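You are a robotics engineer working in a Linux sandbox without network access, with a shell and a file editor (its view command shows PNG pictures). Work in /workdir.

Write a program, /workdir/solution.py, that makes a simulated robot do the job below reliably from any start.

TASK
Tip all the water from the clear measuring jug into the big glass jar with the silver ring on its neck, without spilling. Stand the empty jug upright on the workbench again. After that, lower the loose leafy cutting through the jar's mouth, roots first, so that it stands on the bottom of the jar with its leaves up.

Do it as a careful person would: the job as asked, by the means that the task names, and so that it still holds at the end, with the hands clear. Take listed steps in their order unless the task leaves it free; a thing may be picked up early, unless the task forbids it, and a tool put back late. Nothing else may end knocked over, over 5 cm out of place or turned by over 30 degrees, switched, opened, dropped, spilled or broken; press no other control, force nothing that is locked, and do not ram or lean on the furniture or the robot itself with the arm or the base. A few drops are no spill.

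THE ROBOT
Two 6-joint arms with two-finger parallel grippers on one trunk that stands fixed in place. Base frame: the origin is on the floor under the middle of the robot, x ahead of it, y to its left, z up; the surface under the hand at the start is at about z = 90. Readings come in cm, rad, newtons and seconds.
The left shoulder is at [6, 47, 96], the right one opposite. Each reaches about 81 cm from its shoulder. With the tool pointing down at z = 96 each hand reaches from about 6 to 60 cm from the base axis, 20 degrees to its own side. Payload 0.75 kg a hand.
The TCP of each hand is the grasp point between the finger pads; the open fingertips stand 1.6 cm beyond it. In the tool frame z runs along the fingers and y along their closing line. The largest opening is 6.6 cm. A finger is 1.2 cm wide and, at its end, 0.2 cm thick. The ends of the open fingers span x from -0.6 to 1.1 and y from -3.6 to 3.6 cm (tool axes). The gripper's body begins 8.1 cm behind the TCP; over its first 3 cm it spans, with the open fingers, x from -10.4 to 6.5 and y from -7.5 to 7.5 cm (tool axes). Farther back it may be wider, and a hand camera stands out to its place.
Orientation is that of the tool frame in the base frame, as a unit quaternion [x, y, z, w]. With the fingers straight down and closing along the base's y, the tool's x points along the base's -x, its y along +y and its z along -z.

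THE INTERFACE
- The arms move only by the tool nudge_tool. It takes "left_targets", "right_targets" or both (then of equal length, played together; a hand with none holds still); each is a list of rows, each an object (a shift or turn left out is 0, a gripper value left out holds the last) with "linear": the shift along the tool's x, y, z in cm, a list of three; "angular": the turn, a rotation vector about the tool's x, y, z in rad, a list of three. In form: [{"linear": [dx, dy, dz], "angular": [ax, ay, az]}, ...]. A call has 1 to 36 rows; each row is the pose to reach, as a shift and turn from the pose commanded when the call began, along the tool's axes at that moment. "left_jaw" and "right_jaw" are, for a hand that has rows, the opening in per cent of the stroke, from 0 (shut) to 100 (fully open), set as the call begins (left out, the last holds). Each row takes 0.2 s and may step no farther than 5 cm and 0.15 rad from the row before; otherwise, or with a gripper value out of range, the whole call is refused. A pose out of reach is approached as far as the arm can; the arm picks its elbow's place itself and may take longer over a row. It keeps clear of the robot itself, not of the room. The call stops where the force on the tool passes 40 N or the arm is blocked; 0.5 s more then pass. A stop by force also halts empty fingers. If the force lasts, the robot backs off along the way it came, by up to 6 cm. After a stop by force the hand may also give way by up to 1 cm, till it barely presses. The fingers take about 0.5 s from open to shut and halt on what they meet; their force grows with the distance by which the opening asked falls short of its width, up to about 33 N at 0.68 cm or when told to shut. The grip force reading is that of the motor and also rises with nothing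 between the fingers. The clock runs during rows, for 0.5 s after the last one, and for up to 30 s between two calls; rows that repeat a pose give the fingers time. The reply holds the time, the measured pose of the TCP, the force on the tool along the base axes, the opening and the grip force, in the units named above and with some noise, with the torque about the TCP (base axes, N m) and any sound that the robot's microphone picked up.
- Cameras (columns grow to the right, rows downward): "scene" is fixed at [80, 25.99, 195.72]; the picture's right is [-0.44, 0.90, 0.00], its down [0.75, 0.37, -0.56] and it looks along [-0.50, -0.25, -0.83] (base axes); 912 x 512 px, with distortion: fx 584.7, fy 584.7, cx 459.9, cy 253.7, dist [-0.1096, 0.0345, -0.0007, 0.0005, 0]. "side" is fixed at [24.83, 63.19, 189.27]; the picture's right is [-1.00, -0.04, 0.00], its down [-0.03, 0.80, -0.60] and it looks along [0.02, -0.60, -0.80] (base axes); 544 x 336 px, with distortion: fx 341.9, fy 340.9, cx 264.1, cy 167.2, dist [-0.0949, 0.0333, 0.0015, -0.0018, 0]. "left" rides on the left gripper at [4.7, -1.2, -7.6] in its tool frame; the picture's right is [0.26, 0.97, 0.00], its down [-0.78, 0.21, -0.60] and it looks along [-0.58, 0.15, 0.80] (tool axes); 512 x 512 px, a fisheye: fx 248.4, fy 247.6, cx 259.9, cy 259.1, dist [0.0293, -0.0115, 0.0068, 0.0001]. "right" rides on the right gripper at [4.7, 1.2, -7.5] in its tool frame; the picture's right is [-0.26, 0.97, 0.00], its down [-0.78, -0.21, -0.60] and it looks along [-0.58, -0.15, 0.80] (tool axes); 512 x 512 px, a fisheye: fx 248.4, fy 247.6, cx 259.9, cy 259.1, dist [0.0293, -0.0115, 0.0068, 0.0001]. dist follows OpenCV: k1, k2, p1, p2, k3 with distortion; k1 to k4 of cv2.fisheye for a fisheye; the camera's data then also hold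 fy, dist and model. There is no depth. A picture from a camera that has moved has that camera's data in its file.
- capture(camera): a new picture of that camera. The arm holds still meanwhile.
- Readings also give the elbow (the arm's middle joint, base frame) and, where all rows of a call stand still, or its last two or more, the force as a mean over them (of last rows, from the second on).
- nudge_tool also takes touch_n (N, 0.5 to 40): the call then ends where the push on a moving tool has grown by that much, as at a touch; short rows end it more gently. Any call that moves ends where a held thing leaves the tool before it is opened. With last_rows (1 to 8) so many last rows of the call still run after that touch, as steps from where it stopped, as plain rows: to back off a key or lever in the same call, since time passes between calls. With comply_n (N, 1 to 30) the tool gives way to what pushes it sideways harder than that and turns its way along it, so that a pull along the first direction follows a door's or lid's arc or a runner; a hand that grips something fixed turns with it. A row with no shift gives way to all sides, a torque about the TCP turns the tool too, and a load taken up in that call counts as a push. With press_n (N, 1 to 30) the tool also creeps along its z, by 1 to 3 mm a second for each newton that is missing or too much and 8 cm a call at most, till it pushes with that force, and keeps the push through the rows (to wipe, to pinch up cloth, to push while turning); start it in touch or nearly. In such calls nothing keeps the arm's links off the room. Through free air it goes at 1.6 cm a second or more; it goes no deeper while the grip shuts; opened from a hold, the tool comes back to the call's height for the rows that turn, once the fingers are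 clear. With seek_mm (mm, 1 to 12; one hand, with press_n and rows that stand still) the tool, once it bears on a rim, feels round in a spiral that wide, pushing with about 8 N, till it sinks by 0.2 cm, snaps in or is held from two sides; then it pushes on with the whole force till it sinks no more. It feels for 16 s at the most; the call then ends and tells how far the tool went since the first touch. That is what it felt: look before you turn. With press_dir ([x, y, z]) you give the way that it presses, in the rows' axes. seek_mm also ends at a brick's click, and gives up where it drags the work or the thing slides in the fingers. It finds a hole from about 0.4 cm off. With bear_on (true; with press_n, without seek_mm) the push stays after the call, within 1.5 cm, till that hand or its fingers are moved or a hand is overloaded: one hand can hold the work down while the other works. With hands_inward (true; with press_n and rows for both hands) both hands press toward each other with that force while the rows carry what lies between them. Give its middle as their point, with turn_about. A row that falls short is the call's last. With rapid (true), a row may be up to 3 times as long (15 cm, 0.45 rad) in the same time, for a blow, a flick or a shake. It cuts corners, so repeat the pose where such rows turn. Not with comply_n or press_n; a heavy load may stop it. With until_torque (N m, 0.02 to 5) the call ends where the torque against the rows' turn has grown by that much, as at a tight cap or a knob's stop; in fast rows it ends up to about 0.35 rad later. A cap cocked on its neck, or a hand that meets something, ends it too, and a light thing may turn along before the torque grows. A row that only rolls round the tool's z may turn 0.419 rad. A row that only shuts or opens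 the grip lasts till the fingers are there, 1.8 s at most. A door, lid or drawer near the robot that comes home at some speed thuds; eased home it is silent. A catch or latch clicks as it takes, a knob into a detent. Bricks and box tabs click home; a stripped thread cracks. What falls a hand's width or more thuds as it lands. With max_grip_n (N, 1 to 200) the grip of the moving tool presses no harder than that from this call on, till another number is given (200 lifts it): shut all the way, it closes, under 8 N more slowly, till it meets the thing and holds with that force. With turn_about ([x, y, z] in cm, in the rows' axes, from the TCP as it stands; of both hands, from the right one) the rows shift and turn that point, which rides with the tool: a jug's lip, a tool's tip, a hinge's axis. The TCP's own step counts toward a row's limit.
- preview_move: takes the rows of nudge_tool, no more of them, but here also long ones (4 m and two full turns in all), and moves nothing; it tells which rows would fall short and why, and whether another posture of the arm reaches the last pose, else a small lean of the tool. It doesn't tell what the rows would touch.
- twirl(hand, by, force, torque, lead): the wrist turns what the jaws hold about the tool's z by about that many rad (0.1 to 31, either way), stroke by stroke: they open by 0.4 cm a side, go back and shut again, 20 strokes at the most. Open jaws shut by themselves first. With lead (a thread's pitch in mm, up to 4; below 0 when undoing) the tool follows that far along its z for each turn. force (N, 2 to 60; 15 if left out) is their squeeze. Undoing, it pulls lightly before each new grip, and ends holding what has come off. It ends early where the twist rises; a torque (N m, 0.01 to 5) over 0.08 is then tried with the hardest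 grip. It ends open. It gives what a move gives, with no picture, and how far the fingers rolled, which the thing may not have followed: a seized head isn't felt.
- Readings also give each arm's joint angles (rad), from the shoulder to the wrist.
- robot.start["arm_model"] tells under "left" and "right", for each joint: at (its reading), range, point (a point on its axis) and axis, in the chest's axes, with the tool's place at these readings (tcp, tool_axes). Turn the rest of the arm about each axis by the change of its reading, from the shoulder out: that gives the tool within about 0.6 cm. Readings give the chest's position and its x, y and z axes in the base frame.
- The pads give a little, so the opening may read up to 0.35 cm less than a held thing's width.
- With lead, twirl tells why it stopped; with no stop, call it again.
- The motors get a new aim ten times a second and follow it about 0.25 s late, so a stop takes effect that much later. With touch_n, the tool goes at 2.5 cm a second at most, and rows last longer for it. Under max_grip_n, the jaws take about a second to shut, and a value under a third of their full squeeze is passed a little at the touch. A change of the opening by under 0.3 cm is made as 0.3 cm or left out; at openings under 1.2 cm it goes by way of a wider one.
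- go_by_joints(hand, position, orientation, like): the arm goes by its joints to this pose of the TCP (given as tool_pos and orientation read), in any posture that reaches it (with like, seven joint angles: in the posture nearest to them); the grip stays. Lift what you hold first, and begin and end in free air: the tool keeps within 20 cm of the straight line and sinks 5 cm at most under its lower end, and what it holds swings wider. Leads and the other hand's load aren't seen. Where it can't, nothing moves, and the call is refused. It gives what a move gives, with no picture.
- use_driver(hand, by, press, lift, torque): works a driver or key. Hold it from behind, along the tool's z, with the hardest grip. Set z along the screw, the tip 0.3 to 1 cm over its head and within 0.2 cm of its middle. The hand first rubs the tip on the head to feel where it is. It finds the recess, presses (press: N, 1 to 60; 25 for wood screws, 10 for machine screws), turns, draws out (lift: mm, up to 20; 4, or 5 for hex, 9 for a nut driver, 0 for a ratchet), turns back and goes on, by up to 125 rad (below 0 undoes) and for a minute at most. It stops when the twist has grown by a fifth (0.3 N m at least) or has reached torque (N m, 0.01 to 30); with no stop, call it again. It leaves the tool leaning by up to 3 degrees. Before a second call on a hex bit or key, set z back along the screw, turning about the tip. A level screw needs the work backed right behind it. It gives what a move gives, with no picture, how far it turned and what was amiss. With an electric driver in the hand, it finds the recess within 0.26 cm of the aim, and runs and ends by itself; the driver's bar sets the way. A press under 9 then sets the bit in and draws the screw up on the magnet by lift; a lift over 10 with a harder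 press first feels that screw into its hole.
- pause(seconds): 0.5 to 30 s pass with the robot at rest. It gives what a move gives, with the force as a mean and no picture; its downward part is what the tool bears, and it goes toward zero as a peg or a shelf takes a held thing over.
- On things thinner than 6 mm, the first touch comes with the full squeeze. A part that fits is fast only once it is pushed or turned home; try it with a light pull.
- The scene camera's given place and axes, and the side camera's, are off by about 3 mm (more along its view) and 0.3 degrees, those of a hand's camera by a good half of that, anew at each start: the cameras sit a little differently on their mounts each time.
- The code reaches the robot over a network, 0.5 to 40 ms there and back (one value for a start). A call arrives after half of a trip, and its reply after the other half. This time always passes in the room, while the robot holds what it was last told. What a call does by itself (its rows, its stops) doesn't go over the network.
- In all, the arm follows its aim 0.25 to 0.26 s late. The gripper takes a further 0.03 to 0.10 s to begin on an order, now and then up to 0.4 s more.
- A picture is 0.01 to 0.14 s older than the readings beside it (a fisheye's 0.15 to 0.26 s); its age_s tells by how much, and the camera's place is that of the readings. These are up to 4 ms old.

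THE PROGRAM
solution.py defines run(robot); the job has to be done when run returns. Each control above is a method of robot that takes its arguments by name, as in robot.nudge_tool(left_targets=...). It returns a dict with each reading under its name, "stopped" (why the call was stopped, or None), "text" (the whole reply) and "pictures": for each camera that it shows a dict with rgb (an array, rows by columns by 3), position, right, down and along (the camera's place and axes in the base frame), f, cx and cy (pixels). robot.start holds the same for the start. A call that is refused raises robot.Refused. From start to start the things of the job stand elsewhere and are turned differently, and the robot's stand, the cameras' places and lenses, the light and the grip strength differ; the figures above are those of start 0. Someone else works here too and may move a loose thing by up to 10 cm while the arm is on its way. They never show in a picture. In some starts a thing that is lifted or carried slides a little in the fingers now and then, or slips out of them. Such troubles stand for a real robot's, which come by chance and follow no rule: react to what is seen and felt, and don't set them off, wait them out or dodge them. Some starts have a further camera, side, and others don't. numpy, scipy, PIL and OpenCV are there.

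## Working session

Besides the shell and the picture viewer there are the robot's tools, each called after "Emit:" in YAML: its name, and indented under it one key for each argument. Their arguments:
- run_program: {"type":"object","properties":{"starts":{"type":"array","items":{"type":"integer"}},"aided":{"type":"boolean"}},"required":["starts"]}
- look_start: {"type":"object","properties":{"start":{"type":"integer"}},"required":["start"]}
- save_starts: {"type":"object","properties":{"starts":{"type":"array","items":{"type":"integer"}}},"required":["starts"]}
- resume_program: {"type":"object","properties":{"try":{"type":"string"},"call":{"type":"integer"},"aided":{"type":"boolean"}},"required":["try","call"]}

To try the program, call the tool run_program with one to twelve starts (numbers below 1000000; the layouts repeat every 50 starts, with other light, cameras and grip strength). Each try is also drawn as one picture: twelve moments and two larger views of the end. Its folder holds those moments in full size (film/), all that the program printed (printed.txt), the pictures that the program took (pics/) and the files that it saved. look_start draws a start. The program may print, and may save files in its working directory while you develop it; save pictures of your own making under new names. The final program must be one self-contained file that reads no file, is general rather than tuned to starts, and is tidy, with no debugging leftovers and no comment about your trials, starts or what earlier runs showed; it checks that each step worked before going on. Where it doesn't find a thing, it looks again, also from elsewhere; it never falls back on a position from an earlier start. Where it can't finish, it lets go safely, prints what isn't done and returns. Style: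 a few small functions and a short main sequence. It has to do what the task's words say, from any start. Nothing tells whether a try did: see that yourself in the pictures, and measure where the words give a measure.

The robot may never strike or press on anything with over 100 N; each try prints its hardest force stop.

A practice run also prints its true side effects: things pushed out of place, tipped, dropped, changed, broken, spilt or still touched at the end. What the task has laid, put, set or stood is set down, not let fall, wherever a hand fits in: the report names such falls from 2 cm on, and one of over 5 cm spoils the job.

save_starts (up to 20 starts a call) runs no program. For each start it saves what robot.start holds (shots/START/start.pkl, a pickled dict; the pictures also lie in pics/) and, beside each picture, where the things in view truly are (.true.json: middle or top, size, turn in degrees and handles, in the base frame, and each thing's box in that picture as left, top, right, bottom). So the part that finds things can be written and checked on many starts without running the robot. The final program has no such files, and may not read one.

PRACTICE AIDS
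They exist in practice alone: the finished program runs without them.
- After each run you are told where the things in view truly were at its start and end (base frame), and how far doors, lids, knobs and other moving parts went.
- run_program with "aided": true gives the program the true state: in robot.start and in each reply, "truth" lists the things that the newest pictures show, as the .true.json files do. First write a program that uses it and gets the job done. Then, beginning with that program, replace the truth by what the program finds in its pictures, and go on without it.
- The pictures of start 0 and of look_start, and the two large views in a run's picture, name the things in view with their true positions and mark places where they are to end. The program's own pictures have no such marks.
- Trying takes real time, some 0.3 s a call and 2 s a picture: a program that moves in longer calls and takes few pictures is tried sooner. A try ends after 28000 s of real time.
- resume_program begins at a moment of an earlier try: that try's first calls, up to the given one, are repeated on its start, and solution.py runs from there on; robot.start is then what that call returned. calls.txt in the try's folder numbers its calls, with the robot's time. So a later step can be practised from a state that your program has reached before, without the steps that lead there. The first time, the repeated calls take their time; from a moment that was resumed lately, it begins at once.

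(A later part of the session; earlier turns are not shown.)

```bash
cd /workdir; cat src/d_kinematics.py src/e_arm.py src/f_scene.py
```

```text
# ---------------------------------------------------------------- the arm's model

SHOULDER = {"left": np.array([6.0, 47.0, 96.0]), "right": np.array([6.0, -47.0, 96.0])}
JOINT_SIGN = {"left": np.array([-1, 1, 1, -1, 1, -1]), "right": np.ones(6)}
LOWEST = np.array([-3.05, -1.81, 0.035, -2.95, 0.17, -2.95])
HIGHEST = np.array([3.05, 1.22, 3.1, 2.95, 2.2, 2.95])
UPPER_ARM, FOREARM, HAND = np.array([5.96, 0.0, 30.0]), 30.0, 19.97
LEVEL = turn("y", np.pi / 2)
STROKE = 6.6


def links(side, joints):
    """The poses of elbow, wrist and tool."""
    q = np.moveaxis(joints, -1, 0)
    elbow = shift(*SHOULDER[side]) @ turn("z", q[0]) @ turn("y", q[1]) @ shift(*UPPER_ARM) @ turn("y", q[2] - np.pi / 2)
    wrist = elbow @ shift(FOREARM) @ turn("x", q[3]) @ turn("y", q[4])
    return elbow, wrist, wrist @ turn("x", q[5]) @ shift(HAND) @ LEVEL


def solve(side, path):
    """Joints along tool paths (..., n, 4, 4); the wrist always stays bent the same way."""
    wrist = path[..., :3, 3] - HAND * path[..., :3, 2] - SHOULDER[side]
    upper, offset = norm(UPPER_ARM), np.arctan2(UPPER_ARM[0], UPPER_ARM[2])
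    out, distance = norm(wrist[..., :2], axis=-1), norm(wrist, axis=-1)
    fold = np.arccos(np.clip((distance ** 2 - upper ** 2 - FOREARM ** 2) / (2 * upper * FOREARM), -1, 1))
    swing = np.arctan2(wrist[..., 1], wrist[..., 0])
    tip = np.arctan2(out, wrist[..., 2]) - np.arctan2(FOREARM * np.sin(fold), upper + FOREARM * np.cos(fold)) - offset
    rest = turn("y", np.pi / 2 - tip - fold - offset) @ turn("z", -swing) @ path @ inv(LEVEL)
    twist = np.unwrap(np.arctan2(rest[..., 1, 0], -rest[..., 2, 0]))
    roll = np.unwrap(np.arctan2(rest[..., 0, 1], rest[..., 0, 2]))
    return np.stack([swing, tip, fold + offset, twist, np.arccos(np.clip(rest[..., 0, 0], -1, 1)), roll], -1)


def ease_of(joints):
    """How well the arm can work at these joints: 1 with ease, 0 just about, less not at all.

    An arm that is nearly straight is avoided, as its friction then reads as a great force.
    """
    tip, fold = np.exp(1j * joints[..., 1]), np.exp(1j * joints[..., 2])
    wrist = tip * (complex(UPPER_ARM[2], UPPER_ARM[0]) + FOREARM * fold)
    stops = np.minimum(joints - LOWEST, HIGHEST - joints).min(-1)
    bent = (joints[..., 2] - 0.5) / 0.7
    return np.min([(stops - 0.08) / 0.25, bent * abs(bent), (wrist.imag - 6) / 6], 0)


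def gripper_balls(opening):
    y = opening / 2
    fingers = [(x, s * (y + out), z, r) for s in (-1, 1) for x, out, z, r in
               [(0.4, 0.2, 1.0, 0.7), (0.4, 0.7, -0.3, 1.1), (0.3, 1.2, -2, 1.7), (1.4, 1.4, -4.3, 1.7), (-1.3, 1.4, -4.3, 1.6),
                (1.5, 2.6, -5.8, 1.6), (-1.5, 2.6, -5.8, 1.6)]]
    rail = [(0, y, -8.3, 2.5) for y in (-6, -3, 0, 3, 6)]
    cameras = [(5, 0, -7.8, 2.0), (-5, 0, -12, 2.0), (-8.5, 0, -11.5, 3.2)]
    return np.array(fingers + rail + cameras + [(-1, 0, -12, 3.0), (0, 0, -16, 3.5), (0, 0, -20, 3.6)])


def place_balls(pose, balls):
    centres = place(pose, balls[:, :3])
    return np.concatenate([centres, np.broadcast_to(balls[:, 3:], centres.shape[:-1] + (1,))], -1)


def arm_balls(side, joints, tool_balls):
    """The balls of forearm and tool."""
    elbow, _, tool = links(side, joints)
    forearm = np.array([(x, 0, 0, 3.6) for x in range(0, 30, 5)])
    return np.concatenate([place_balls(elbow, forearm), place_balls(tool, tool_balls)], -2)


def shoulder_balls(side, joints):
    """The balls of the arm's foot and upper arm."""
    turret = shift(*SHOULDER[side]) @ turn("z", joints[..., 0])
    foot = place_balls(turret, np.array([(0, 0, -2, 7.5), (0, 0, -9, 10.0)]))
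    upper = place_balls(turret @ turn("y", joints[..., 1]), np.array([(0, 0, z, 3.8) for z in range(8, 31, 5)]))
    return np.concatenate([foot, upper], -2)


def gap(balls, others):
    """The least distance between balls (..., n, 4) and others (..., m, 4)."""
    squares = (np.sum(balls[..., :, None, :3] ** 2, -1) + np.sum(others[..., None, :, :3] ** 2, -1)
               - 2 * balls[..., :3] @ np.swapaxes(others[..., :3], -1, -2))
    return np.min(np.sqrt(np.maximum(squares, 0)) - balls[..., :, None, 3] - others[..., None, :, 3], axis=(-1, -2))


# ---------------------------------------------------------------- moving

FAST, CAREFUL, SLOW = (3.5, 0.12), (1.6, 0.06), (0.6, 0.03)


def timed(side, path, pace):
    """Rows along a path that start and end gently; `pace` is the most cm and rad in a row.

    The straighter the arm, the more slowly its elbow moves.
    """
    steps, fold = to_vector(inv(path[:-1]) @ path[1:]), solve(side, path)[:, 2]
    elbow = abs(np.diff(fold)) / np.clip(np.minimum(fold[:-1], fold[1:]) - 0.65, 0.15, 1) / FAST[1]
    cost = np.max([norm(steps[:, :3], axis=1) / pace[0], norm(steps[:, 3:], axis=1) / pace[1], elbow], 0)
    spent = np.r_[0, np.cumsum(cost + 1e-6)]
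    count = int(spent[-1]) + 3
    speed = np.minimum(np.minimum(np.arange(count) + 1, count - np.arange(count)), 3)
    index = np.interp(spent[-1] * np.cumsum(speed) / speed.sum(), spent, np.arange(len(path)))
    first = np.minimum(index.astype(int), len(steps) - 1)
    return path[first] @ from_vector(steps[first] * (index - first)[:, None])


class Arm:
    """One arm. `bias` leads from the tool's reading to its true pose, `hold` from there to what it holds.

    `trail` lists the tool's poses since it took that thing up from `spot`.
    """

    def __init__(self, robot, side):
        self.robot, self.side = robot, side
        self.note(robot.start)
        self.command, self.bias, self.measured = self.reading, np.eye(4), np.inf
        self.mount = inv(self.reading) @ camera_pose(robot.start["pictures"][side])
        self.held, self.hold, self.first_hold, self.trail, self.spot = None, None, None, [], None
        self.gape, self.slipped, self.haste = None, False, 1.0

    def note(self, reply):
        rotation = Rotation.from_quat(reply[self.side + "_orientation"]).as_rotvec()
        self.reading = from_vector(np.r_[reply[self.side + "_tool_pos"], rotation])
        self.joints = np.delete(reply[self.side + "_joint angles"], 2) * JOINT_SIGN[self.side]
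        self.opening, self.upthrust = reply[self.side + "_grip_width"], reply[self.side + "_ft_force"][2]

    @property
    def pose(self):
        return self.reading @ self.bias

    @property
    def empty(self):
        return self.slipped or (self.held.heavy and self.opening < 0.15)

    @property
    def slack(self):
        """How unsure `bias` and `hold` are, up to 1; it grows as the joints leave those at which they were `measured`."""
        return min(0.35 + 0.65 * np.max(abs(self.joints - self.measured)), 1)

    def balls(self):
        tool = place_balls(self.bias, gripper_balls(self.opening))
        return np.vstack([arm_balls(self.side, self.joints, tool), shoulder_balls(self.side, self.joints)])

    def send(self, poses, **options):
        """One call through commanded poses."""
        rows = [{"linear": v[:3].tolist(), "angular": v[3:].tolist()} for v in to_vector(inv(self.command) @ poses)]
        reply = self.robot.nudge_tool(**{self.side + "_targets": rows}, **options)
        self.note(reply)
        self.command = self.reading if reply["stopped"] else poses[-1]
        if reply["stopped"]:
            self.slipped = "left the tool" in reply["stopped"]
            self.haste = self.haste if self.slipped else 0.5
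            raise Trouble(f"the {self.side} arm was stopped: {reply['stopped']}")

    def play(self, commands, pace):
        rows = timed(self.side, np.concatenate([[self.command], commands]), self.haste * np.array(pace))
        for part in np.array_split(rows, (len(rows) - 1) // min(36, int(2.8 / pace[1])) + 1):
            self.send(part)

    def follow(self, path, pace=CAREFUL):
        """Take the true tool through poses, keeping the lead that the command has on the reading."""
        path = np.reshape(path, (-1, 4, 4)) @ inv(self.bias)
        path[:, :3, 3] += self.command[:3, 3] - self.reading[:3, 3]
        path[:, :3, :3] = self.command[:3, :3] @ self.reading[:3, :3].T @ path[:, :3, :3]
        self.play(path, pace)

    def settle(self, target, within=0.2):
        for _ in range(5):
            miss = to_vector(inv(self.pose) @ target)
            if norm(miss[:3]) < within and norm(miss[3:]) < 4 * within * DEG:
                break
            self.follow(target, SLOW)

    def swing(self, stops):
        """Go straight from one set of joint angles to the next."""
        joints = np.vstack([np.linspace(a, b, 25)[1:] for a, b in zip([self.joints, *stops], stops)])
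        self.play(links(self.side, joints)[2], FAST)

    def jaws(self, opening):
        self.send(np.array([self.command] * 6), **{self.side + "_jaw": 100 * opening / STROKE})


# ---------------------------------------------------------------- what is where

FIXED_DOUBT = [0.25] * 3 + [0.2 * DEG] * 3
HAND_DOUBT = [0.4] * 3 + [2.2 * DEG, 2.2 * DEG, 3.5 * DEG]
MOUNT_DOUBT = [0.05] * 3 + [0.1 * DEG] * 3
STANDING_DOUBT = [0.8, 0.8, 0.1, 0.2 * DEG, 0.2 * DEG, 5 * DEG]
GUESS_DOUBT = [1.8, 1.8, 0.1, 0.2 * DEG, 0.2 * DEG, 6 * DEG]


def hand_frame(arm):
    pose = arm.reading @ from_vector((1 - 0.3 * arm.slack ** 2) * to_vector(arm.bias))
    return Frame(pose @ shift(z=-10), np.multiply(HAND_DOUBT, arm.slack), offset=shift(z=10))


class Look:
    """Things fitted to a set of pictures, from where they are believed to be or from a guess."""

    def __init__(self, scene, pictures, things, guess=None):
        self.scene, self.guess, self.frames = scene, guess, {}
        self.hands = {side: hand_frame(arm) for side, arm in scene.arms.items()}
        balls = np.vstack([arm.balls() for arm in scene.arms.values()])
        self.views = {name: View(picture, self.camera(name, picture), balls) for name, picture in pictures.items()}
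        for thing in things:
            arm, guessed = scene.holder(thing), guess is not None and thing is things[-1]
            pose = guess if guessed else scene.where(thing)
            if arm:
                hold = inv(arm.pose) @ pose
                pivot = shift(*-hold[:3, 3]) @ hold
                self.frames[thing] = Frame(pivot, thing.play * (2.5 if guessed else arm.slack), self.hands[arm.side], inv(pivot) @ hold)
            else:
                self.frames[thing] = Frame(pose, GUESS_DOUBT if guessed else STANDING_DOUBT)
        self.sights = {(thing, name): Sight(view, thing, self.frames[thing])
                       for thing in things for name, view in self.views.items()}
        fit(list(self.sights.values()))

    def camera(self, name, picture):
        if name in self.hands:
            return Frame(self.scene.arms[name].mount, MOUNT_DOUBT, self.hands[name])
        return Frame(camera_pose(picture), FIXED_DOUBT)

    def cameras(self, thing):
        """The cameras that bear the thing out."""
        return [name for name in self.views if self.sights[thing, name].marks]

    def doubts(self, thing):
        """Whether the thing may have moved: under two cameras bear it out, or not the fixed one, or not its hand's."""
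        fixed, holder = self.sights[thing, "scene"], self.scene.holder(thing)
        return (len(self.cameras(thing)) < 2 or (fixed.shown > 0.5 and fixed.support < 0.55)
                or (holder and self.sights[thing, holder.side].support < thing.plain))

    def misses(self, thing):
        return not self.cameras(thing) and any(self.sights[thing, name].shown > 0.7 for name in self.views)

    def evidence(self, thing):
        pose = self.frames[thing].pose()[None]
        return sum(self.sights[thing, name].shown * (likeness(thing, self.views[name], pose)[0] + self.sights[thing, name].support)
                   for name in self.cameras(thing))

    def keep(self):
        used = {frame for s in self.sights.values() if s.marks for frame in {*s.view.frame.chain()} ^ {*s.frame.chain()}}
        for side, arm in self.scene.arms.items():
            if self.hands[side] in used:
                arm.bias = inv(arm.reading) @ self.hands[side].pose()
                arm.measured = arm.joints if self.guess is None else arm.measured
        for thing, frame in self.frames.items():
            if frame.parent:
                self.scene.holder(thing).hold = inv(frame.parent.pose()) @ frame.pose()
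            else:
                self.scene.places[thing] = upright(frame.pose())
        return self


class Scene:
    """The two arms and where the things are believed to be."""

    def __init__(self, robot):
        self.robot = robot
        self.arms = {side: Arm(robot, side) for side in SHOULDER}
        self.eye = np.array(robot.start["pictures"]["scene"]["position"])
        self.places, self.tried = {}, []

    def where(self, thing):
        holder = self.holder(thing)
        return holder.pose @ holder.hold if holder else self.places[thing]

    def holder(self, thing):
        return next((arm for arm in self.arms.values() if arm.held is thing), None)

    def other(self, arm):
        return next(other for other in self.arms.values() if other is not arm)

    def travel(self, arm, goal):
        if np.max(abs(goal - arm.joints)) > 0.06:
            arm.swing(route(Room(self, arm.side), arm.joints, goal, arm.opening))

    def capture(self):
        reply = self.robot.pause(seconds=0.5)
        for arm in self.arms.values():
            arm.note(reply)
        return {name: self.robot.capture(camera=name)["pictures"][name] for name in ("scene", *self.arms)}

    def look(self, thing):
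        """Measure the thing and the jar afresh."""
        pictures = self.capture()
        look = Look(self, pictures, [JAR, thing])
        if any([self.find(pictures, other, 1.1 * look.evidence(other)) for other in (JAR, thing) if look.doubts(other)]):
            look = Look(self, pictures, [JAR, thing])
        return look.keep()

    def find(self, pictures, thing, least=0):
        """Search for a thing on the bench, or below where it was held; it counts as found where two cameras agree."""
        things = [JAR, thing] if JAR in self.places and thing is not JAR else [thing]
        if self.holder(thing):
            guesses = shift(z=-np.arange(0, 7, 2)) @ self.where(thing)
        else:
            guesses = [pose for view in Look(self, pictures, []).views.values() for pose in candidates(thing, view)]
            guesses += [self.places[thing]] if thing in self.places else []
        best = max((Look(self, pictures, things, guess) for guess in guesses), key=lambda look: look.evidence(thing))
        return len(best.cameras(thing)) > 1 and best.evidence(thing) > max(least, 1.2) and best.keep()
```

```bash
cd /workdir; cat src/g_plan.py src/h_steps.py
```

```text
# ---------------------------------------------------------------- planning

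APPROACH, LIFT, HOVER = 7.0, 6.0, 2.5
Plan = namedtuple("Plan", "score arm grasp way joints")
NO_PLAN = Plan(0, None, None, None, None)


class Room:
    """What one arm has to keep clear of. Behind the things the bench may be cluttered."""

    def __init__(self, scene, side, but=None):
        self.side = side
        self.balls = np.vstack([arm.balls() for arm in scene.arms.values() if arm.side != side]
                               + [place_balls(scene.where(thing), thing.balls) for thing in scene.places if thing is not but])
        self.back = max([pose[0, 3] for pose in scene.places.values()], default=35)

    def around(self, balls):
        x, z, radius = balls[..., 0], balls[..., 2], balls[..., 3]
        floor = BENCH + np.clip(x + radius - self.back - 7, 0.5, 11)
        walls = np.min([z - radius - floor, self.back + 22 - x - radius, 160 - z - radius], 0).min(-1)
        return np.minimum(gap(balls, self.balls), walls)

    def clearance(self, joints, opening):
        balls = arm_balls(self.side, joints, gripper_balls(opening))
        return np.minimum(self.around(balls), gap(balls[..., 6:, :], shoulder_balls(self.side, joints)))


def route(room, start, goal, opening):
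    """Joints to pass on a short, clear way; close to its ends, less room will do."""
    rng, share = np.random.default_rng(0), np.linspace(0, 1, 14)[:, None]
    ends = np.array([start, goal])
    tips, least = links(room.side, ends)[2][:, :3, 3], room.clearance(ends, opening) - 0.3
    for wanted, spread in (5, 0), (5, 0.2), (5, 0.4), (5, 0.7), (3.5, 0.4), (3.5, 0.7), (2, 0.4), (2, 0.7):
        vias = start + np.array([[1 / 3], [2 / 3]]) * (goal - start)
        if spread:
            vias = ends + rng.uniform(0, 0.5, (150, 2, 1)) * (ends[::-1] - ends) + rng.normal(0, spread, (150, 2, 6))
        stops = np.insert(np.clip(vias, LOWEST + 0.1, HIGHEST - 0.1).reshape(-1, 2, 6), [0, 2], ends, 1)
        joints = stops[:, :-1, None] + share * np.diff(stops, axis=1)[:, :, None]
        from_ends = norm(links(room.side, joints)[2][..., None, :3, 3] - tips, axis=-1)
        needed = np.minimum((least + 0.2 * from_ends).min(-1), wanted)
        clear = np.all((room.clearance(joints, opening) >= needed) & (ease_of(joints) >= min(*ease_of(ends), 0)), (1, 2))
        if clear.any():
            stops = min(stops[clear], key=lambda s: norm(np.diff(s, axis=0), axis=1).sum())
            return stops[1:] if spread else stops[-1:]
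    raise Trouble(f"no clear way for the {room.side} arm")


def best_plan(scene, thing, grasps, ways, free):
    """The best arm, grasp and way for the thing; grasps and ways are given as (cost, poses).

    The thing itself has to be clear of the room in the slice `free` of its way. Grasps that were tried cost more.
    """
    holder, best = scene.holder(thing), NO_PLAN
    grasps = [(0, inv(holder.hold))] if holder else grasps
    cost = np.add.outer([cost for cost, _ in ways],
                        [cost + 0.5 * sum(grasp is tried for tried in scene.tried) for cost, grasp in grasps])
    tools = np.array([way for _, way in ways])[:, None] @ np.array([grasp for _, grasp in grasps])[:, None]
    tools = np.concatenate([tools[:, :, :1] @ shift(z=0 if holder else -APPROACH), tools], 2)
    for arm in [holder] if holder else scene.arms.values():
        room, joints = Room(scene, arm.side, but=thing), solve(arm.side, tools)
        bound = np.minimum(ease_of(joints).min(-1) + (0.2 if holder else 0), 1) * np.exp(-cost)
        for w, g in zip(*np.unravel_index(np.argsort(-bound, None)[:600], bound.shape)):
            if bound[w, g] <= best.score:
                break
            load = place_balls(ways[w][1], thing.balls)
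            clear = min(room.clearance(joints[w, g], 3.0).min(), room.around(load[free]).min(initial=9) + 1,
                        gap(load, shoulder_balls(arm.side, joints[w, g, 1:])).min())
            score = bound[w, g] * min((clear - (-0.5 if holder else 0.5)) / 2, 1)
            if score > best.score:
                best = Plan(score, arm, grasps[g][1], ways[w][1], joints[w, g])
    return best


def aimed(point, azimuth, dip):
    """The tool at a point, pointing along `azimuth` and down by `dip`, with its camera below the fingers."""
    return shift(*point) @ turn("z", azimuth) @ turn("y", np.pi / 2 + dip)


def handle_grasps():
    """The fingers come from one side, slanted downward, and pinch the flat of the handle's upright bar."""
    return [(np.interp(dip, [5, 20, 35, 50], [0.2, 0, 0.15, 1.3]),
             aimed((9.5, -0.6 * way, min(9.7, 10.9 - dip / 24)), way * np.pi / 2, dip * DEG))
            for dip, way in product(range(5, 51, 5), (1, -1))]


def top_grasps():
    """The fingers come from above and pinch the top of the handle: enough to slide the jug, not to lift it."""
    return [(abs(dip - 90) / 100, aimed((9.1, 0, 12.4), np.pi, dip * DEG) @ turn("z", roll))
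            for dip, roll in product(range(45, 121, 15), (0, np.pi))]


def pouring(jar, bearing, tilt):
    """The jug tipped by `tilt` with its lip over the jar's mouth and its body toward `bearing`."""
    back = np.interp(tilt / DEG, [10, 40, 52], [9.0, 2.8, 1.3])
    above = np.interp(tilt / DEG, [10, 40, 52, 62, 75, 102], [3.5, 4.2, 3.7, 3.0, 2.7, 3.0])
    return (standing(*jar[:2, 3], bearing) @ shift(back, 0, JAR_HEIGHT + above)
            @ turn("y", -tilt) @ shift(*-LIP))


def carrying(jug, jar, bearing, twist):
    """The jug's way from the bench round the jar to where tipping begins, as it turns by `twist`."""
    end = pouring(jar, bearing, 10 * DEG)
    polar = [complex(*(pose[:2, 3] - jar[:2, 3])) for pose in (jug, end)]
    share = np.linspace(0, 1, POUR.carry - 1)
    spot = polar[0] * (polar[1] / polar[0]) ** share
    height = np.interp(share, [0, 1], [BENCH + LIFT, end[2, 3]])
    across = (shift(jar[0, 3] + spot.real, jar[1, 3] + spot.imag, height)
              @ turn("z", heading(jug) + share * twist) @ turn("y", -10 * DEG * share))
    return np.concatenate([[jug], across])


def pour_ways(jug, jar):
    tilts = np.linspace(20, 102, 9) * DEG
    return [(abs(twist) / 15, np.concatenate([carrying(jug, jar, heading(jug) + twist, twist),
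                                              pouring(jar, heading(jug) + twist, tilts)]))
            for twist in np.arange(-280, 281, 8) * DEG]


def stem_grasps():
    """The fingertips pinch the upright stem below its leaf."""
    return [(abs(dip - 22) / 100 + ((off - 10) / 120) ** 2,
             aimed((-0.08, -0.62, 21.0), (201 + off) * DEG, dip * DEG) @ shift(z=-1))
            for off, dip in product(range(-90, 91, 15), (2, 12, 22, 32))]


def bare_stem_grasps(cost):
    """The fingers pinch the bare stem that bends over: this reaches farther, but holds less firmly."""
    return [(cost, aimed((-9.0, -2.7, 20.4), 9 * DEG, dip * DEG)) for dip in (-10, 5, 20, 35, 50)]


def over_jar(jar, yaw, height):
    """The cutting upright on the jar's axis, with its roots so high above the bench."""
    return standing(*jar[:2, 3], yaw) @ shift(z=height)


def plant_ways(cutting, jar):
    share = np.linspace(0, 1, PLANT.carry - 1)
    spots = cutting[:2, 3] + share[:, None] * (jar[:2, 3] - cutting[:2, 3])
    heights = np.interp(-norm(spots - jar[:2, 3], axis=1), [-16, -10], [LIFT, JAR_HEIGHT + HOVER])
    return [(abs(twist) / 15, np.concatenate([
        [cutting], standing(*spots.T, heading(cutting) + share * twist) @ shift(z=heights),
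        over_jar(jar, heading(cutting) + twist, np.linspace(JAR_HEIGHT, JAR_FLOOR, 5))]))
        for twist in np.arange(-200, 201, 10) * DEG]


# A way reaches the jar after `carry` poses. At pose `key`, the other hand's camera has to see the points `watched`.
Job = namedtuple("Job", "thing grasps loose_grasps ways carry key watched")
POUR = Job(JUG, handle_grasps(), top_grasps(), pour_ways, 14, 18, JUG.lines.points)
PLANT = Job(CUTTING, stem_grasps() + bare_stem_grasps(3.9), stem_grasps() + bare_stem_grasps(1), plant_ways, 11, 10,
            np.vstack([curve(stem[:4], 0.6) for stem in STEMS]))


def job_plan(scene, job, start=None):
    ways = job.ways(scene.where(job.thing) if start is None else start, scene.places[JAR])
    return best_plan(scene, job.thing, job.grasps, ways, slice(1, job.carry))


def shifting_ways(scene, job, least):
    """Ways to turn the thing on the bench and to move it along the row of things, till its job scores over `least`."""
    start, share, ways = scene.places[job.thing], np.linspace(0, 1, 10), []
    others = np.vstack([place_balls(pose, thing.balls) for thing, pose in scene.places.items() if thing is not job.thing])
    front = min(pose[0, 3] for pose in scene.places.values()) - start[0, 3]
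    heights = np.interp(share, [0, 0.1, 0.9, 1], [0, 1, 1, 0]) * (0.2 if job.thing.heavy else 2.0)
    for x, y, twist in product({0, front}, np.arange(-20, 11, 5) * np.sign(start[1, 3]),
                               np.array([-130, -90, -60, -35, 0, 35, 60, 90, 130]) * DEG):
        way = shift(x * share, y * share, heights) @ start @ turn("z", twist * share)
        gaps = gap(place_balls(way, job.thing.balls), others)
        score = job_plan(scene, job, way[-1]).score if gaps.min() >= min(gaps[0], 1.5) else 0
        if score > least:
            ways.append((np.hypot(x, y) / 12 + abs(twist) / 3 - np.log(score), way))
    return ways


def lookout(scene, arm, points, hiding, busy):
    """Joints from which this hand's camera sees the points past `hiding` balls, and keeps off `busy` balls."""
    room, target = Room(scene, arm.side), (points.min(0) + points.max(0)) / 2
    room.balls = np.vstack([room.balls, busy.reshape(-1, 4)])
    azimuth, dip, distance, roll, off = grid(np.arange(0, 360, 15) * DEG, np.array([25, 38, 50, 62]) * DEG,
                                             [26, 33, 41], [0, np.pi], np.array([5, 18, 40]) * DEG)
    tools = aimed(target, azimuth, dip) @ shift(z=-distance) @ turn("z", roll) @ turn("y", off) @ shift(*-arm.mount[:3, 3])
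    eyes, joints = tools @ arm.mount, solve(arm.side, tools[:, None])[:, 0]
    crossing = norm(np.cross((eyes[:, :3, 3] - target) / distance[:, None], scene.eye - target), axis=1) / norm(scene.eye - target)
    cost = distance / 40 + off / 3 + abs(dip - 50 * DEG) + (1 - crossing)
    best, bound = (0, arm.joints), np.minimum(ease_of(joints), 1) * np.exp(-cost)
    for i in np.argsort(-bound):
        if bound[i] <= best[0]:
            break
        balls, local = arm_balls(arm.side, joints[i], gripper_balls(STROKE)), place(inv(eyes[i]), points)
        seen = np.mean(unhidden(eyes[i, :3, 3], points, np.vstack([balls, hiding])) & (local[:, 2] > 0.6 * norm(local, axis=1)))
        score = bound[i] * min((room.clearance(joints[i], STROKE) - 2.5) / 2, 1)
        score *= seen ** 3 * (0.1 + unhidden(scene.eye, points, balls).mean()) / 1.1
        if score > best[0]:
            best = score, joints[i]
    return best[1]


# ---------------------------------------------------------------- the steps

RAISED = np.array([0, -0.5, 1.38, 0, 1.9, 0])
SURVEYS = np.array([[0.5, -0.58, 1.47, 0, 1.88, -1.0], [0.65, -0.15, 1.1, 0.2, 1.93, -0.6],
                    [1.3, -0.2, 0.98, -0.3, 1.93, 0.6]])


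def park(scene, posture=SURVEYS[0]):
    for arm in scene.arms.values():
        scene.travel(arm, posture * JOINT_SIGN[arm.side])


def survey(scene, things):
    """Look over the bench, from one posture after another, till the things are found."""
    for posture in SURVEYS:
        park(scene, posture)
        pictures = scene.capture()
        things = [thing for thing in things if not scene.find(pictures, thing)]
        if not things:
            return park(scene)
    raise Trouble(f"the {things[0].name} is not to be found")


def differs(pose, other, by):
    change = to_vector(inv(pose) @ other)
    return norm(change[:3]) > by or norm(change[3:]) > 7 * by * DEG


def off_axis(scene, thing):
    return norm((scene.where(thing) - scene.places[JAR])[:2, 3])


def close_in(scene, thing, plan):
    """Bring the fingers round the thing by the hand's own camera. They narrow before their wide roots come near it."""
    arm = plan.arm
    for distance in 3.7, 2.8, 1.3, -0.3:
        if distance < 0:
            arm.jaws(arm.gape)
        cameras = scene.look(thing).cameras(thing)
        seen = arm.side in cameras or (distance > 3 and cameras)
        if not seen or differs(scene.places[thing], plan.way[0], 2.2):
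            raise Trouble(f"the {thing.name} is not where it was")
        target = scene.places[thing] @ plan.grasp @ shift(z=-distance)
        arm.follow(target)
        arm.settle(target, 0.3)


def grip(scene, thing, plan):
    arm = plan.arm
    scene.tried.append(plan.grasp)
    arm.gape = 3.3 if thing is JUG and plan.grasp[2, 3] > 11 else 2.1
    arm.jaws(arm.gape + 1)
    scene.travel(arm, plan.joints[0])
    try:
        close_in(scene, thing, plan)
    except Trouble:
        arm.swing(plan.joints[:1])
        raise
    arm.held, arm.trail, arm.spot, arm.measured = thing, [arm.pose], scene.places[thing], np.inf
    arm.hold = arm.first_hold = inv(arm.pose) @ scene.places[thing]
    arm.jaws(0)
    if arm.empty:
        raise Trouble(f"the fingers missed the {thing.name}")


def carry(arm, poses, pace=CAREFUL):
    """Take the held thing through poses, and remember the way."""
    tools = np.reshape(poses, (-1, 4, 4)) @ inv(arm.hold)
    arm.trail += list(tools)
    arm.follow(tools, pace)


def watch(scene, arm, closely=False):
    """Measure the held thing and the jar afresh; gives whether the jar stands where it stood."""
    jar, look = scene.places[JAR], scene.look(arm.held)
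    if look.misses(JAR):
        raise Trouble("the jar is not where it was")
    if arm.empty or not set(look.cameras(arm.held)) - {arm.side if closely else None}:
        raise Trouble(f"the {arm.held.name} is not seen in the fingers")
    if norm((arm.hold @ inv(arm.first_hold))[:3, 3]) > (2 if arm.held.heavy else 3.2):
        raise Trouble(f"the {arm.held.name} has slid in the fingers")
    return not differs(scene.places[JAR], jar, 2)


def watch_at_jar(scene, arm, closely):
    if not watch(scene, arm, closely):
        raise Trouble("the jar has moved")


def height_of(scene, thing):
    return scene.where(thing)[2, 3] - BENCH


def release(scene, arm):
    scene.places[arm.held] = upright(scene.where(arm.held))
    arm.held, arm.slipped, start = None, False, arm.pose
    arm.jaws(arm.gape)
    for distance in 0.5, 1, 1.6, 2.4, 3.5, 5, APPROACH:
        arm.follow(start @ shift(z=-distance))


def set_down(scene, arm, friction):
    """Lower the held thing till it is on its spot, or pushes on it harder than friction does; ease off and let go."""
    least, easy = np.inf, arm.command
    for _ in range(12):
        height = scene.where(arm.held)[2, 3] - arm.spot[2, 3]
        if height < least - 0.15:
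            least, easy = height, arm.command
        if height < (-1 if arm.held.heavy else -0.05) or arm.upthrust > np.interp(height, [0.3, 1.5], [friction + 3, 25]):
            break
        arm.follow(shift(z=height - 0.4) @ arm.spot @ inv(arm.hold), SLOW)
    arm.play([easy], SLOW)
    release(scene, arm)


def put_back(scene, arm):
    """Take the held thing back the way it came, a little higher where the arm reaches, and stand it down."""
    trail = np.array(arm.trail)
    nearest = norm(to_vector(inv(arm.pose) @ trail) * [1, 1, 1, 10, 10, 10], axis=1).argmin()
    back = max((shift(z=up) @ trail[:nearest + 1][::-1] for up in (1.5, 0)),
               key=lambda path: min(ease_of(solve(arm.side, path)).min(), 0.05))[:-1]
    for first in range(0, len(back), 6):
        arm.follow(back[first:first + 6])
    arm.spot = shift(*arm.spot[:3, 3]) @ turn("z", heading(trail[0] @ arm.hold))
    arm.follow(shift(z=2.2) @ arm.spot @ inv(arm.hold))
    friction = arm.upthrust
    scene.look(arm.held)
    arm.settle(shift(z=1.2) @ arm.spot @ inv(arm.hold), 0.3)
    set_down(scene, arm, friction)


def turn_round(scene, job, score):
    """Slide and turn the thing on the bench, if that gives its job a much better score."""
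    ways = shifting_ways(scene, job, 3 * score)
    plan = best_plan(scene, job.thing, job.loose_grasps, ways, slice(0)) if ways else NO_PLAN
    if plan.score:
        grip(scene, job.thing, plan)
        for poses in np.array_split(plan.way[1:], 3):
            carry(plan.arm, poses, (1.0, 0.06))
        release(scene, plan.arm)
        survey(scene, [job.thing])


def post_lookout(scene, job, plan):
    """Bring the free hand's camera to where it sees the work at the jar."""
    other = scene.other(plan.arm)
    points = np.vstack([place(scene.places[JAR], JAR.lines.points), place(plan.way[job.key], job.watched)])
    working = arm_balls(plan.arm.side, plan.joints[1:], gripper_balls(1))
    busy = np.concatenate([working, place_balls(plan.way, job.thing.balls)], 1)
    other.jaws(STROKE)
    scene.travel(other, lookout(scene, other, points, working[job.key], busy))


def fetch(scene, job):
    """Lift the thing and bring it to the jar; gives the arm and the heading that the thing has there."""
    plan = job_plan(scene, job)
    if plan.score < 0.06:
        turn_round(scene, job, plan.score)
        plan = job_plan(scene, job)
    if not plan.score:
        raise Trouble(f"the {job.thing.name} is out of reach")
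    arm = plan.arm
    grip(scene, job.thing, plan)
    carry(arm, plan.way[1])
    arm.settle(plan.way[1] @ inv(arm.hold), 1.5)
    watch(scene, arm)
    for _ in range(5):
        plan = job_plan(scene, job)
        if not plan.score:
            break
        post_lookout(scene, job, plan)
        for leg in np.array_split(plan.way[2:job.carry], 2):
            if not watch(scene, arm) or differs(inv(plan.grasp), arm.hold, 2):
                break
            carry(arm, leg)
        else:
            if watch(scene, arm):
                return arm, heading(plan.way[job.carry])
    raise Trouble(f"there is no way to bring the {job.thing.name} to the jar")


def tip(scene, arm, bearing, tilts):
    for tilt in tilts:
        carry(arm, pouring(scene.places[JAR], bearing, tilt * DEG), (0.5, 0.016) if tilt > 50 else (0.9, 0.04))


def aim_lip(scene, arm, bearing, tilt):
    """Hold the jug at a tilt at which nothing flows yet, till the pictures show its lip where it is expected."""
    for _ in range(3):
        tip(scene, arm, bearing, [tilt])
        expected = inv(scene.places[JAR]) @ scene.where(JUG) @ shift(*LIP)
        watch_at_jar(scene, arm, closely=tilt == 34)
        if not differs(inv(scene.places[JAR]) @ scene.where(JUG) @ shift(*LIP), expected, 0.7):
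            break


def pour(scene):
    """The pouring itself goes without a halt, as a thin trickle would cling to the jug and run down its outside."""
    survey(scene, [JAR, JUG, CUTTING])
    arm, bearing = fetch(scene, POUR)
    for tilt in 22, 34, 46, 56:
        tip(scene, arm, bearing, [tilt - 7, tilt - 3])
        aim_lip(scene, arm, bearing, tilt)
    tip(scene, arm, bearing, [58, 63, 69, 75, 81, 87, 93, 98, 102])
    watch_at_jar(scene, arm, closely=False)
    scene.robot.pause(seconds=3)
    if lean(scene.where(JUG)) < 93 * DEG:
        raise Trouble("the jug does not tip far enough")


def stand_jug(scene):
    if scene.holder(JUG):
        put_back(scene, scene.holder(JUG))
    park(scene)
    if not scene.look(JUG).cameras(JUG):
        survey(scene, [JUG])


def pass_mouth(scene, arm):
    """Lower the roots into the jar's mouth. If they catch on the ring, lift them straight up and aim a little aside."""
    for aside in np.vstack([np.zeros((2, 3)), circle(0.3, 0, 5)[[0, 2, 4, 1, 3]], circle(0.55, 0, 8)]):
        for heights in (2.3, 2.0, 1.7), (1.3, 1.0, 0.7), (0.4, -1.1):
            watch_at_jar(scene, arm, closely=True)
            for height in heights:
                target = shift(*aside) @ over_jar(scene.places[JAR], heading(scene.where(CUTTING)), JAR_HEIGHT + height)
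                arm.follow(target @ inv(arm.hold), SLOW)
        scene.look(CUTTING)
        if height_of(scene, CUTTING) < JAR_HEIGHT - 0.65:
            return
        arm.play([shift(z=3.5) @ arm.command], SLOW)
    raise Trouble("the roots do not pass the jar's mouth")


def lower_into_jar(scene, arm):
    """Go straight down from the mouth; further looks correct only the height."""
    entry = upright(scene.where(CUTTING)) @ inv(arm.hold)
    for height in 13, 6, 1.5:
        end = shift(z=BENCH + JAR_FLOOR - (entry @ arm.hold)[2, 3]) @ entry
        arm.spot, arm.trail = end @ arm.hold, [end]
        arm.follow(shift(z=height) @ end, (1.0, 0.03))
        if height > 2:
            scene.look(CUTTING)
    set_down(scene, arm, arm.upthrust)


def plant(scene):
    survey(scene, [JAR, CUTTING])
    if off_axis(scene, CUTTING) < 3:
        return
    arm, _ = fetch(scene, PLANT)
    pass_mouth(scene, arm)
    lower_into_jar(scene, arm)
    seen = scene.look(CUTTING).cameras(CUTTING)
    park(scene)
    if not seen or off_axis(scene, CUTTING) > 3:
        raise Trouble("the cutting is not seen standing in the jar")


def bears(scene, arm):
    """Whether the hand still bears its thing; a light one may hang on it after it has slipped."""
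    if arm.held.heavy or not arm.empty:
        return not arm.empty
    return len(scene.look(arm.held).cameras(arm.held)) > 1 and height_of(scene, arm.held) > 1.5


def let_go(scene):
    """Stand down whatever is held, see where the things are now, and draw back the hands."""
    for arm in scene.arms.values():
        if arm.held:
            (put_back if bears(scene, arm) else release)(scene, arm)
    pictures = scene.capture()
    for thing in list(scene.places):
        scene.find(pictures, thing)
    park(scene)


def succeeds(step, scene):
    try:
        step(scene)
    except (Trouble, ValueError, scene.robot.Refused) as trouble:
        print(f"{step.__name__.replace('_', ' ')}: {trouble}")
        return False
    return True


def attempt(step, scene):
    """Do a step; after a trouble, let go and begin it anew."""
    for _ in range(5):
        if succeeds(step, scene):
            return True
        if not any(succeeds(let_go, scene) for _ in range(3)):
            break
    return False


def raise_hands(scene):
    park(scene, RAISED)


def run(robot):
    scene, steps = Scene(robot), [raise_hands, pour, stand_jug, plant]
    while steps and attempt(steps[0], scene):
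        steps.pop(0)
    if steps:
        print("Not done:", ", ".join(step.__name__.replace("_", " ") for step in steps))
```

```bash
cd /workdir; cat dev/h.py; python dev/lip.py 034
```

```text
# ---- debugging harness
import pickle, time, inspect
np.set_printoptions(precision=2, suppress=True, linewidth=220)
NAMES = {JUG: 'measuring jug', JAR: 'big mason jar', CUTTING: 'pothos cutting'}
OFF = {JUG: (-1.5, 0, 0), JAR: (0, 0, 0), CUTTING: (4.55, 1.97, 0)}
MID = {JUG: 7.22, JAR: 8.7, CUTTING: 13.9}
def tpose(T, th, prior=None):
    t = T[NAMES[th]]
    if prior is None: return standing(t['centre'][0], t['centre'][1], 0 if th is JAR else t['yaw'] * DEG) @ shift(*OFF[th]) @ shift(z=t['foot_top_z'][0] - 90)
    c = -np.array(OFF[th], float) + [0, 0, MID[th]]
    def res(v):
        p = prior @ from_vector(v); r = list((place(p, c[None])[0] - t['centre']) / .03) + [(lean(p) / DEG - t['tilt']) / .5] + list(v[3:] / DEG / [1.0 if th is JUG else 5, 5, 5])
        if t['tilt'] < 60 and th is not JAR: r.append(wrap(heading(p) - t['yaw'] * DEG) / DEG / .5)
        if th is JUG: r += list((place(p, np.array([[9.6, 0, 8.0]]))[0] - t['handles'][0]) / .05)
        return r
    return prior @ from_vector(least_squares(res, np.full(6, 1e-3)).x)
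def vec(p): v = to_vector(p); return np.r_[v[:3], v[3:] / DEG]
def sup(sights): return ' '.join(f'{t.name[:3]}/{c[0]}:{s.support:.2f}*{s.shown:.1f}' for (t, c), s in sights.items() if s.shown > .05)
def stack(): return '>'.join(f.function for f in inspect.stack()[::-1] if f.function in ('pour', 'plant', 'stand_jug', 'fetch', 'grip', 'put_back', 'survey', 'let_go', 'turn_round'))
def say(*a): print(*a, file=open('log.txt', 'a'))
class Spy:
    def __init__(s, robot):
        s.r = robot; s.start = robot.start; s.Refused = robot.Refused; s.T = {}; s.n = 0; s.t = 0; s.see(robot.start); s.shots = {c: 0 for c in robot.start['pictures']}; s.snaps = []; s.log = []
    def see(s, r):
        for t in r.get('truth', []):
            if t['name'] in NAMES.values():
                old = s.T.get(t['name']); s.T[t['name']] = t
                if old and norm(np.subtract(old['centre'], t['centre'])) > .25 and not (SC and SC[0].holder({v: k for k, v in NAMES.items()}[t['name']])): say('  !! moved', s.n, t['name'], old['centre'], old['yaw'], '->', t['centre'], t['yaw'], 'tilt', t['tilt'])
        s.t = r.get('t', s.t)
    def __getattr__(s, k):
        def f(**a):
            s.n += 1; r = getattr(s.r, k)(**a); s.see(r)
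            for c, p in r.get('pictures', {}).items():
                s.shots[c] = s.shots.get(c, 0) + 1; p['id'] = (c, s.shots[c]); p['box'] = {t['name']: t.get('box') for t in r.get('truth', []) if t['name'] in NAMES.values()}
            s.log.append((k, a, {x: y for x, y in r.items() if x not in ('pictures', 'truth', 'text')}))
            extra = [l for l in r['text'].split('\n') if not l.startswith(('left_', 'right_', 't:', 'chest', 'left joints allow', 'right joints allow', 'taken', 'stops so far'))]
            if extra: say('  !! call', s.n, k, stack(), extra)
            return r
        return f
SC = []; _capture, _keep, _run, _init, _plan = Scene.capture, Look.keep, run, Scene.__init__, best_plan
def init(sc, robot): _init(sc, robot); SC.append(sc)
def capture(sc):
    P = _capture(sc); s = sc.robot
    s.snaps.append(dict(tag=stack(), n=s.n, pics={c: p['id'] for c, p in P.items()}, box={c: p['box'] for c, p in P.items()}, T=dict(s.T), places={t.name: p for t, p in sc.places.items()},
        arms={k: dict({f: getattr(a, f) for f in ('reading', 'joints', 'opening', 'bias', 'hold', 'mount', 'command')}, held=a.held and a.held.name) for k, a in sc.arms.items()}))
    pickle.dump(s.snaps, open('snaps.pkl', 'wb')); pickle.dump(s.log, open('log.pkl', 'wb'))
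    return P
def keep(look):
    sc = look.scene; s = sc.robot; th = list(look.frames)[-1]; arm = look.frames[th].parent and sc.holder(th); before = sc.where(th) if arm else None
    cheat = CHEAT and th is not CUTTING
    if not cheat: _keep(look)
    est = look.frames[th].pose(); txt = f'{len(s.snaps) - 1} n{s.n} t{s.t:.0f} {stack()} {sup(look.sights)} ev {look.evidence(th):.1f}'
    if NAMES[th] in s.T and NAMES[JAR] in s.T and JAR in look.frames:
        jar, tj = look.frames[JAR].pose()[:3, 3], tpose(s.T, JAR)[:3, 3]
        if arm:
            tr = tpose(s.T, th, before if th is JUG else est); pt = (LIP if th is JUG else np.zeros(3))[None]; rel = place(tr, pt)[0] - tj
            txt += f' | tilt {lean(tr) / DEG:.0f} true {rel} err {place(est, pt)[0] - jar - rel} was {place(before, pt)[0] - sc.places[JAR][:3, 3] - rel} rot {vec(inv(tr) @ est)[3:].round()} w {arm.opening}'
        else: txt += f' | err {vec(inv(tpose(s.T, th)) @ est)[[0, 1, 2, 5]]} jar {(jar - tj)[:2]}'
    txt += ' b ' + ' '.join(str(vec(inv(a.reading) @ look.hands[k].pose()).round(1)) for k, a in sc.arms.items() if look.hands[k].error.any() and (not arm or a is arm))
    say(txt)
    if cheat:
        for t in look.frames:
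            if not sc.holder(t): sc.places[t] = tpose(s.T, t)
    return look
def best_plan(*a):
    p = _plan(*a)
    if 'shifting_ways' not in [f.function for f in inspect.stack()]: say('  plan', a[1].name, round(float(p.score), 2), p.score and (p.arm.side, p.grasp[:3, 3], round(-np.arcsin(p.grasp[2, 2]) / DEG), round(heading(p.way[-1] @ turn('y', lean(p.way[-1]))) / DEG)))
    return p
Scene.__init__, Scene.capture, Look.keep = init, capture, keep
if CHEAT:
    _cameras = Look.cameras
    Look.cameras = lambda look, th: list(look.views) if th is not CUTTING and 'find' not in [f.function for f in inspect.stack()] else _cameras(look, th)
_release = release
def release(sc, arm):
    s = sc.robot; th = arm.held
    if th and NAMES[th] in s.T: say('  release', th.name, 'est z %.2f' % (sc.where(th)[2, 3] - 90), 'true', s.T[NAMES[th]]['foot_top_z'][0] - 90, 'tilt', s.T[NAMES[th]]['tilt'], 'Fz', [r[arm.side + '_ft_force'][2] for k, a, r in s.log[-14:] if k == 'nudge_tool'])
    _release(sc, arm)
if 'plant' in MODE:
    def pour(scene): survey(scene, [JAR, JUG, CUTTING])
    def stand_jug(scene): pass
if 'moved' in MODE:
    _fetch, _post, DONE = fetch, post_lookout, set()
    def fake(scene, th, key, away=None):
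        if key in DONE: return
        DONE.add(key); rng = np.random.default_rng(int(scene.places[JAR][0, 3] * 10) + len(DONE))
        for _ in range(200):
            a = rng.uniform(0, 6.28); p = shift(*(rng.uniform(4, 10) * np.array([np.cos(a), np.sin(a)]))) @ scene.places[th] @ turn('z', 0 if th is JAR else rng.uniform(-.5, .5))
            if 28 < p[0, 3] < 52 and all(gap(place_balls(p, th.balls), place_balls(scene.where(t), t.balls)) > 2 for t in scene.places if t is not th):
                if away is None or norm((scene.places[th] - away)[:2, 3]) > norm((p - away)[:2, 3]) - 2: break
        say('  !! FAKE', th.name, (scene.places[th] - p)[:2, 3]); scene.places[th] = p
    def fetch(scene, job):
        fake(scene, job.thing, job.thing.name, shift(*SHOULDER['left' if job is POUR else 'right'])); return _fetch(scene, job)
    def post_lookout(scene, job, plan):
        _post(scene, job, plan)
    _job_plan = job_plan
    def job_plan(scene, job, start=None):
        if scene.holder(job.thing): fake(scene, JAR, job.thing.name + 'jar')
        return _job_plan(scene, job, start)
def run(robot):
    t = time.time(); spy = Spy(robot); _run(spy); say('end', spy.n, 't', spy.t, 'real', round(time.time() - t), [(t['centre'], t['yaw'], t['tilt']) for t in spy.T.values()])
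start63 67°(0.7,-0.4,3.7,r-3) 72°(0.3,-0.6,3.3,r-2) 78°(0.3,-0.6,3.4,r-2) 85°(0.3,-0.5,3.4,r-2) 90°(0.2,-0.7,3.5,r-2) 95°(0.2,-0.6,3.5,r-2)
start70 68°(1.1,-0.6,2.8,r-1) 74°(0.8,-0.3,2.6,r-1) 81°(1.0,-0.7,2.6,r-1) 86°(0.9,-0.4,2.7,r-1) 93°(0.9,-0.6,2.5,r-1)
start72 68°(1.2,-0.2,3.1,r1) 74°(1.1,-0.1,3.1,r1) 80°(1.1,-0.1,3.3,r1) 86°(1.2,-0.2,3.5,r1) 92°(1.1,-0.1,3.4,r1)
start73 68°(1.2,-0.4,2.9,r-0) 73°(1.1,-0.5,2.4,r-0) 80°(1.5,-0.7,2.8,r-1) 85°(1.2,-0.5,2.8,r-1) 91°(1.6,-0.7,2.6,r-1)
start74 69°(1.3,-0.1,3.4,r-1) 75°(1.1,0.0,3.4,r-1) 81°(1.4,-0.2,3.5,r-1) 87°(1.1,-0.1,3.8,r-2) 93°(1.4,-0.2,3.8,r-2)
start75 69°(1.1,0.0,3.1,r-1) 75°(1.1,0.0,3.0,r-1) 81°(0.8,-0.2,3.3,r-1) 87°(1.1,-0.2,3.5,r-2) 93°(0.9,-0.1,3.3,r-1)
start77 68°(1.4,0.4,3.0,r1) 74°(1.4,0.1,2.9,r0) 80°(1.3,-0.0,3.2,r1) 85°(1.3,-0.1,3.6,r1) 92°(1.5,0.0,3.8,r2)
start78 68°(1.0,0.4,2.8,r0) 74°(0.9,0.2,2.6,r-0) 80°(0.9,0.1,2.5,r-0) 86°(1.0,0.1,2.4,r-0) 92°(0.9,0.0,2.3,r-0)
```

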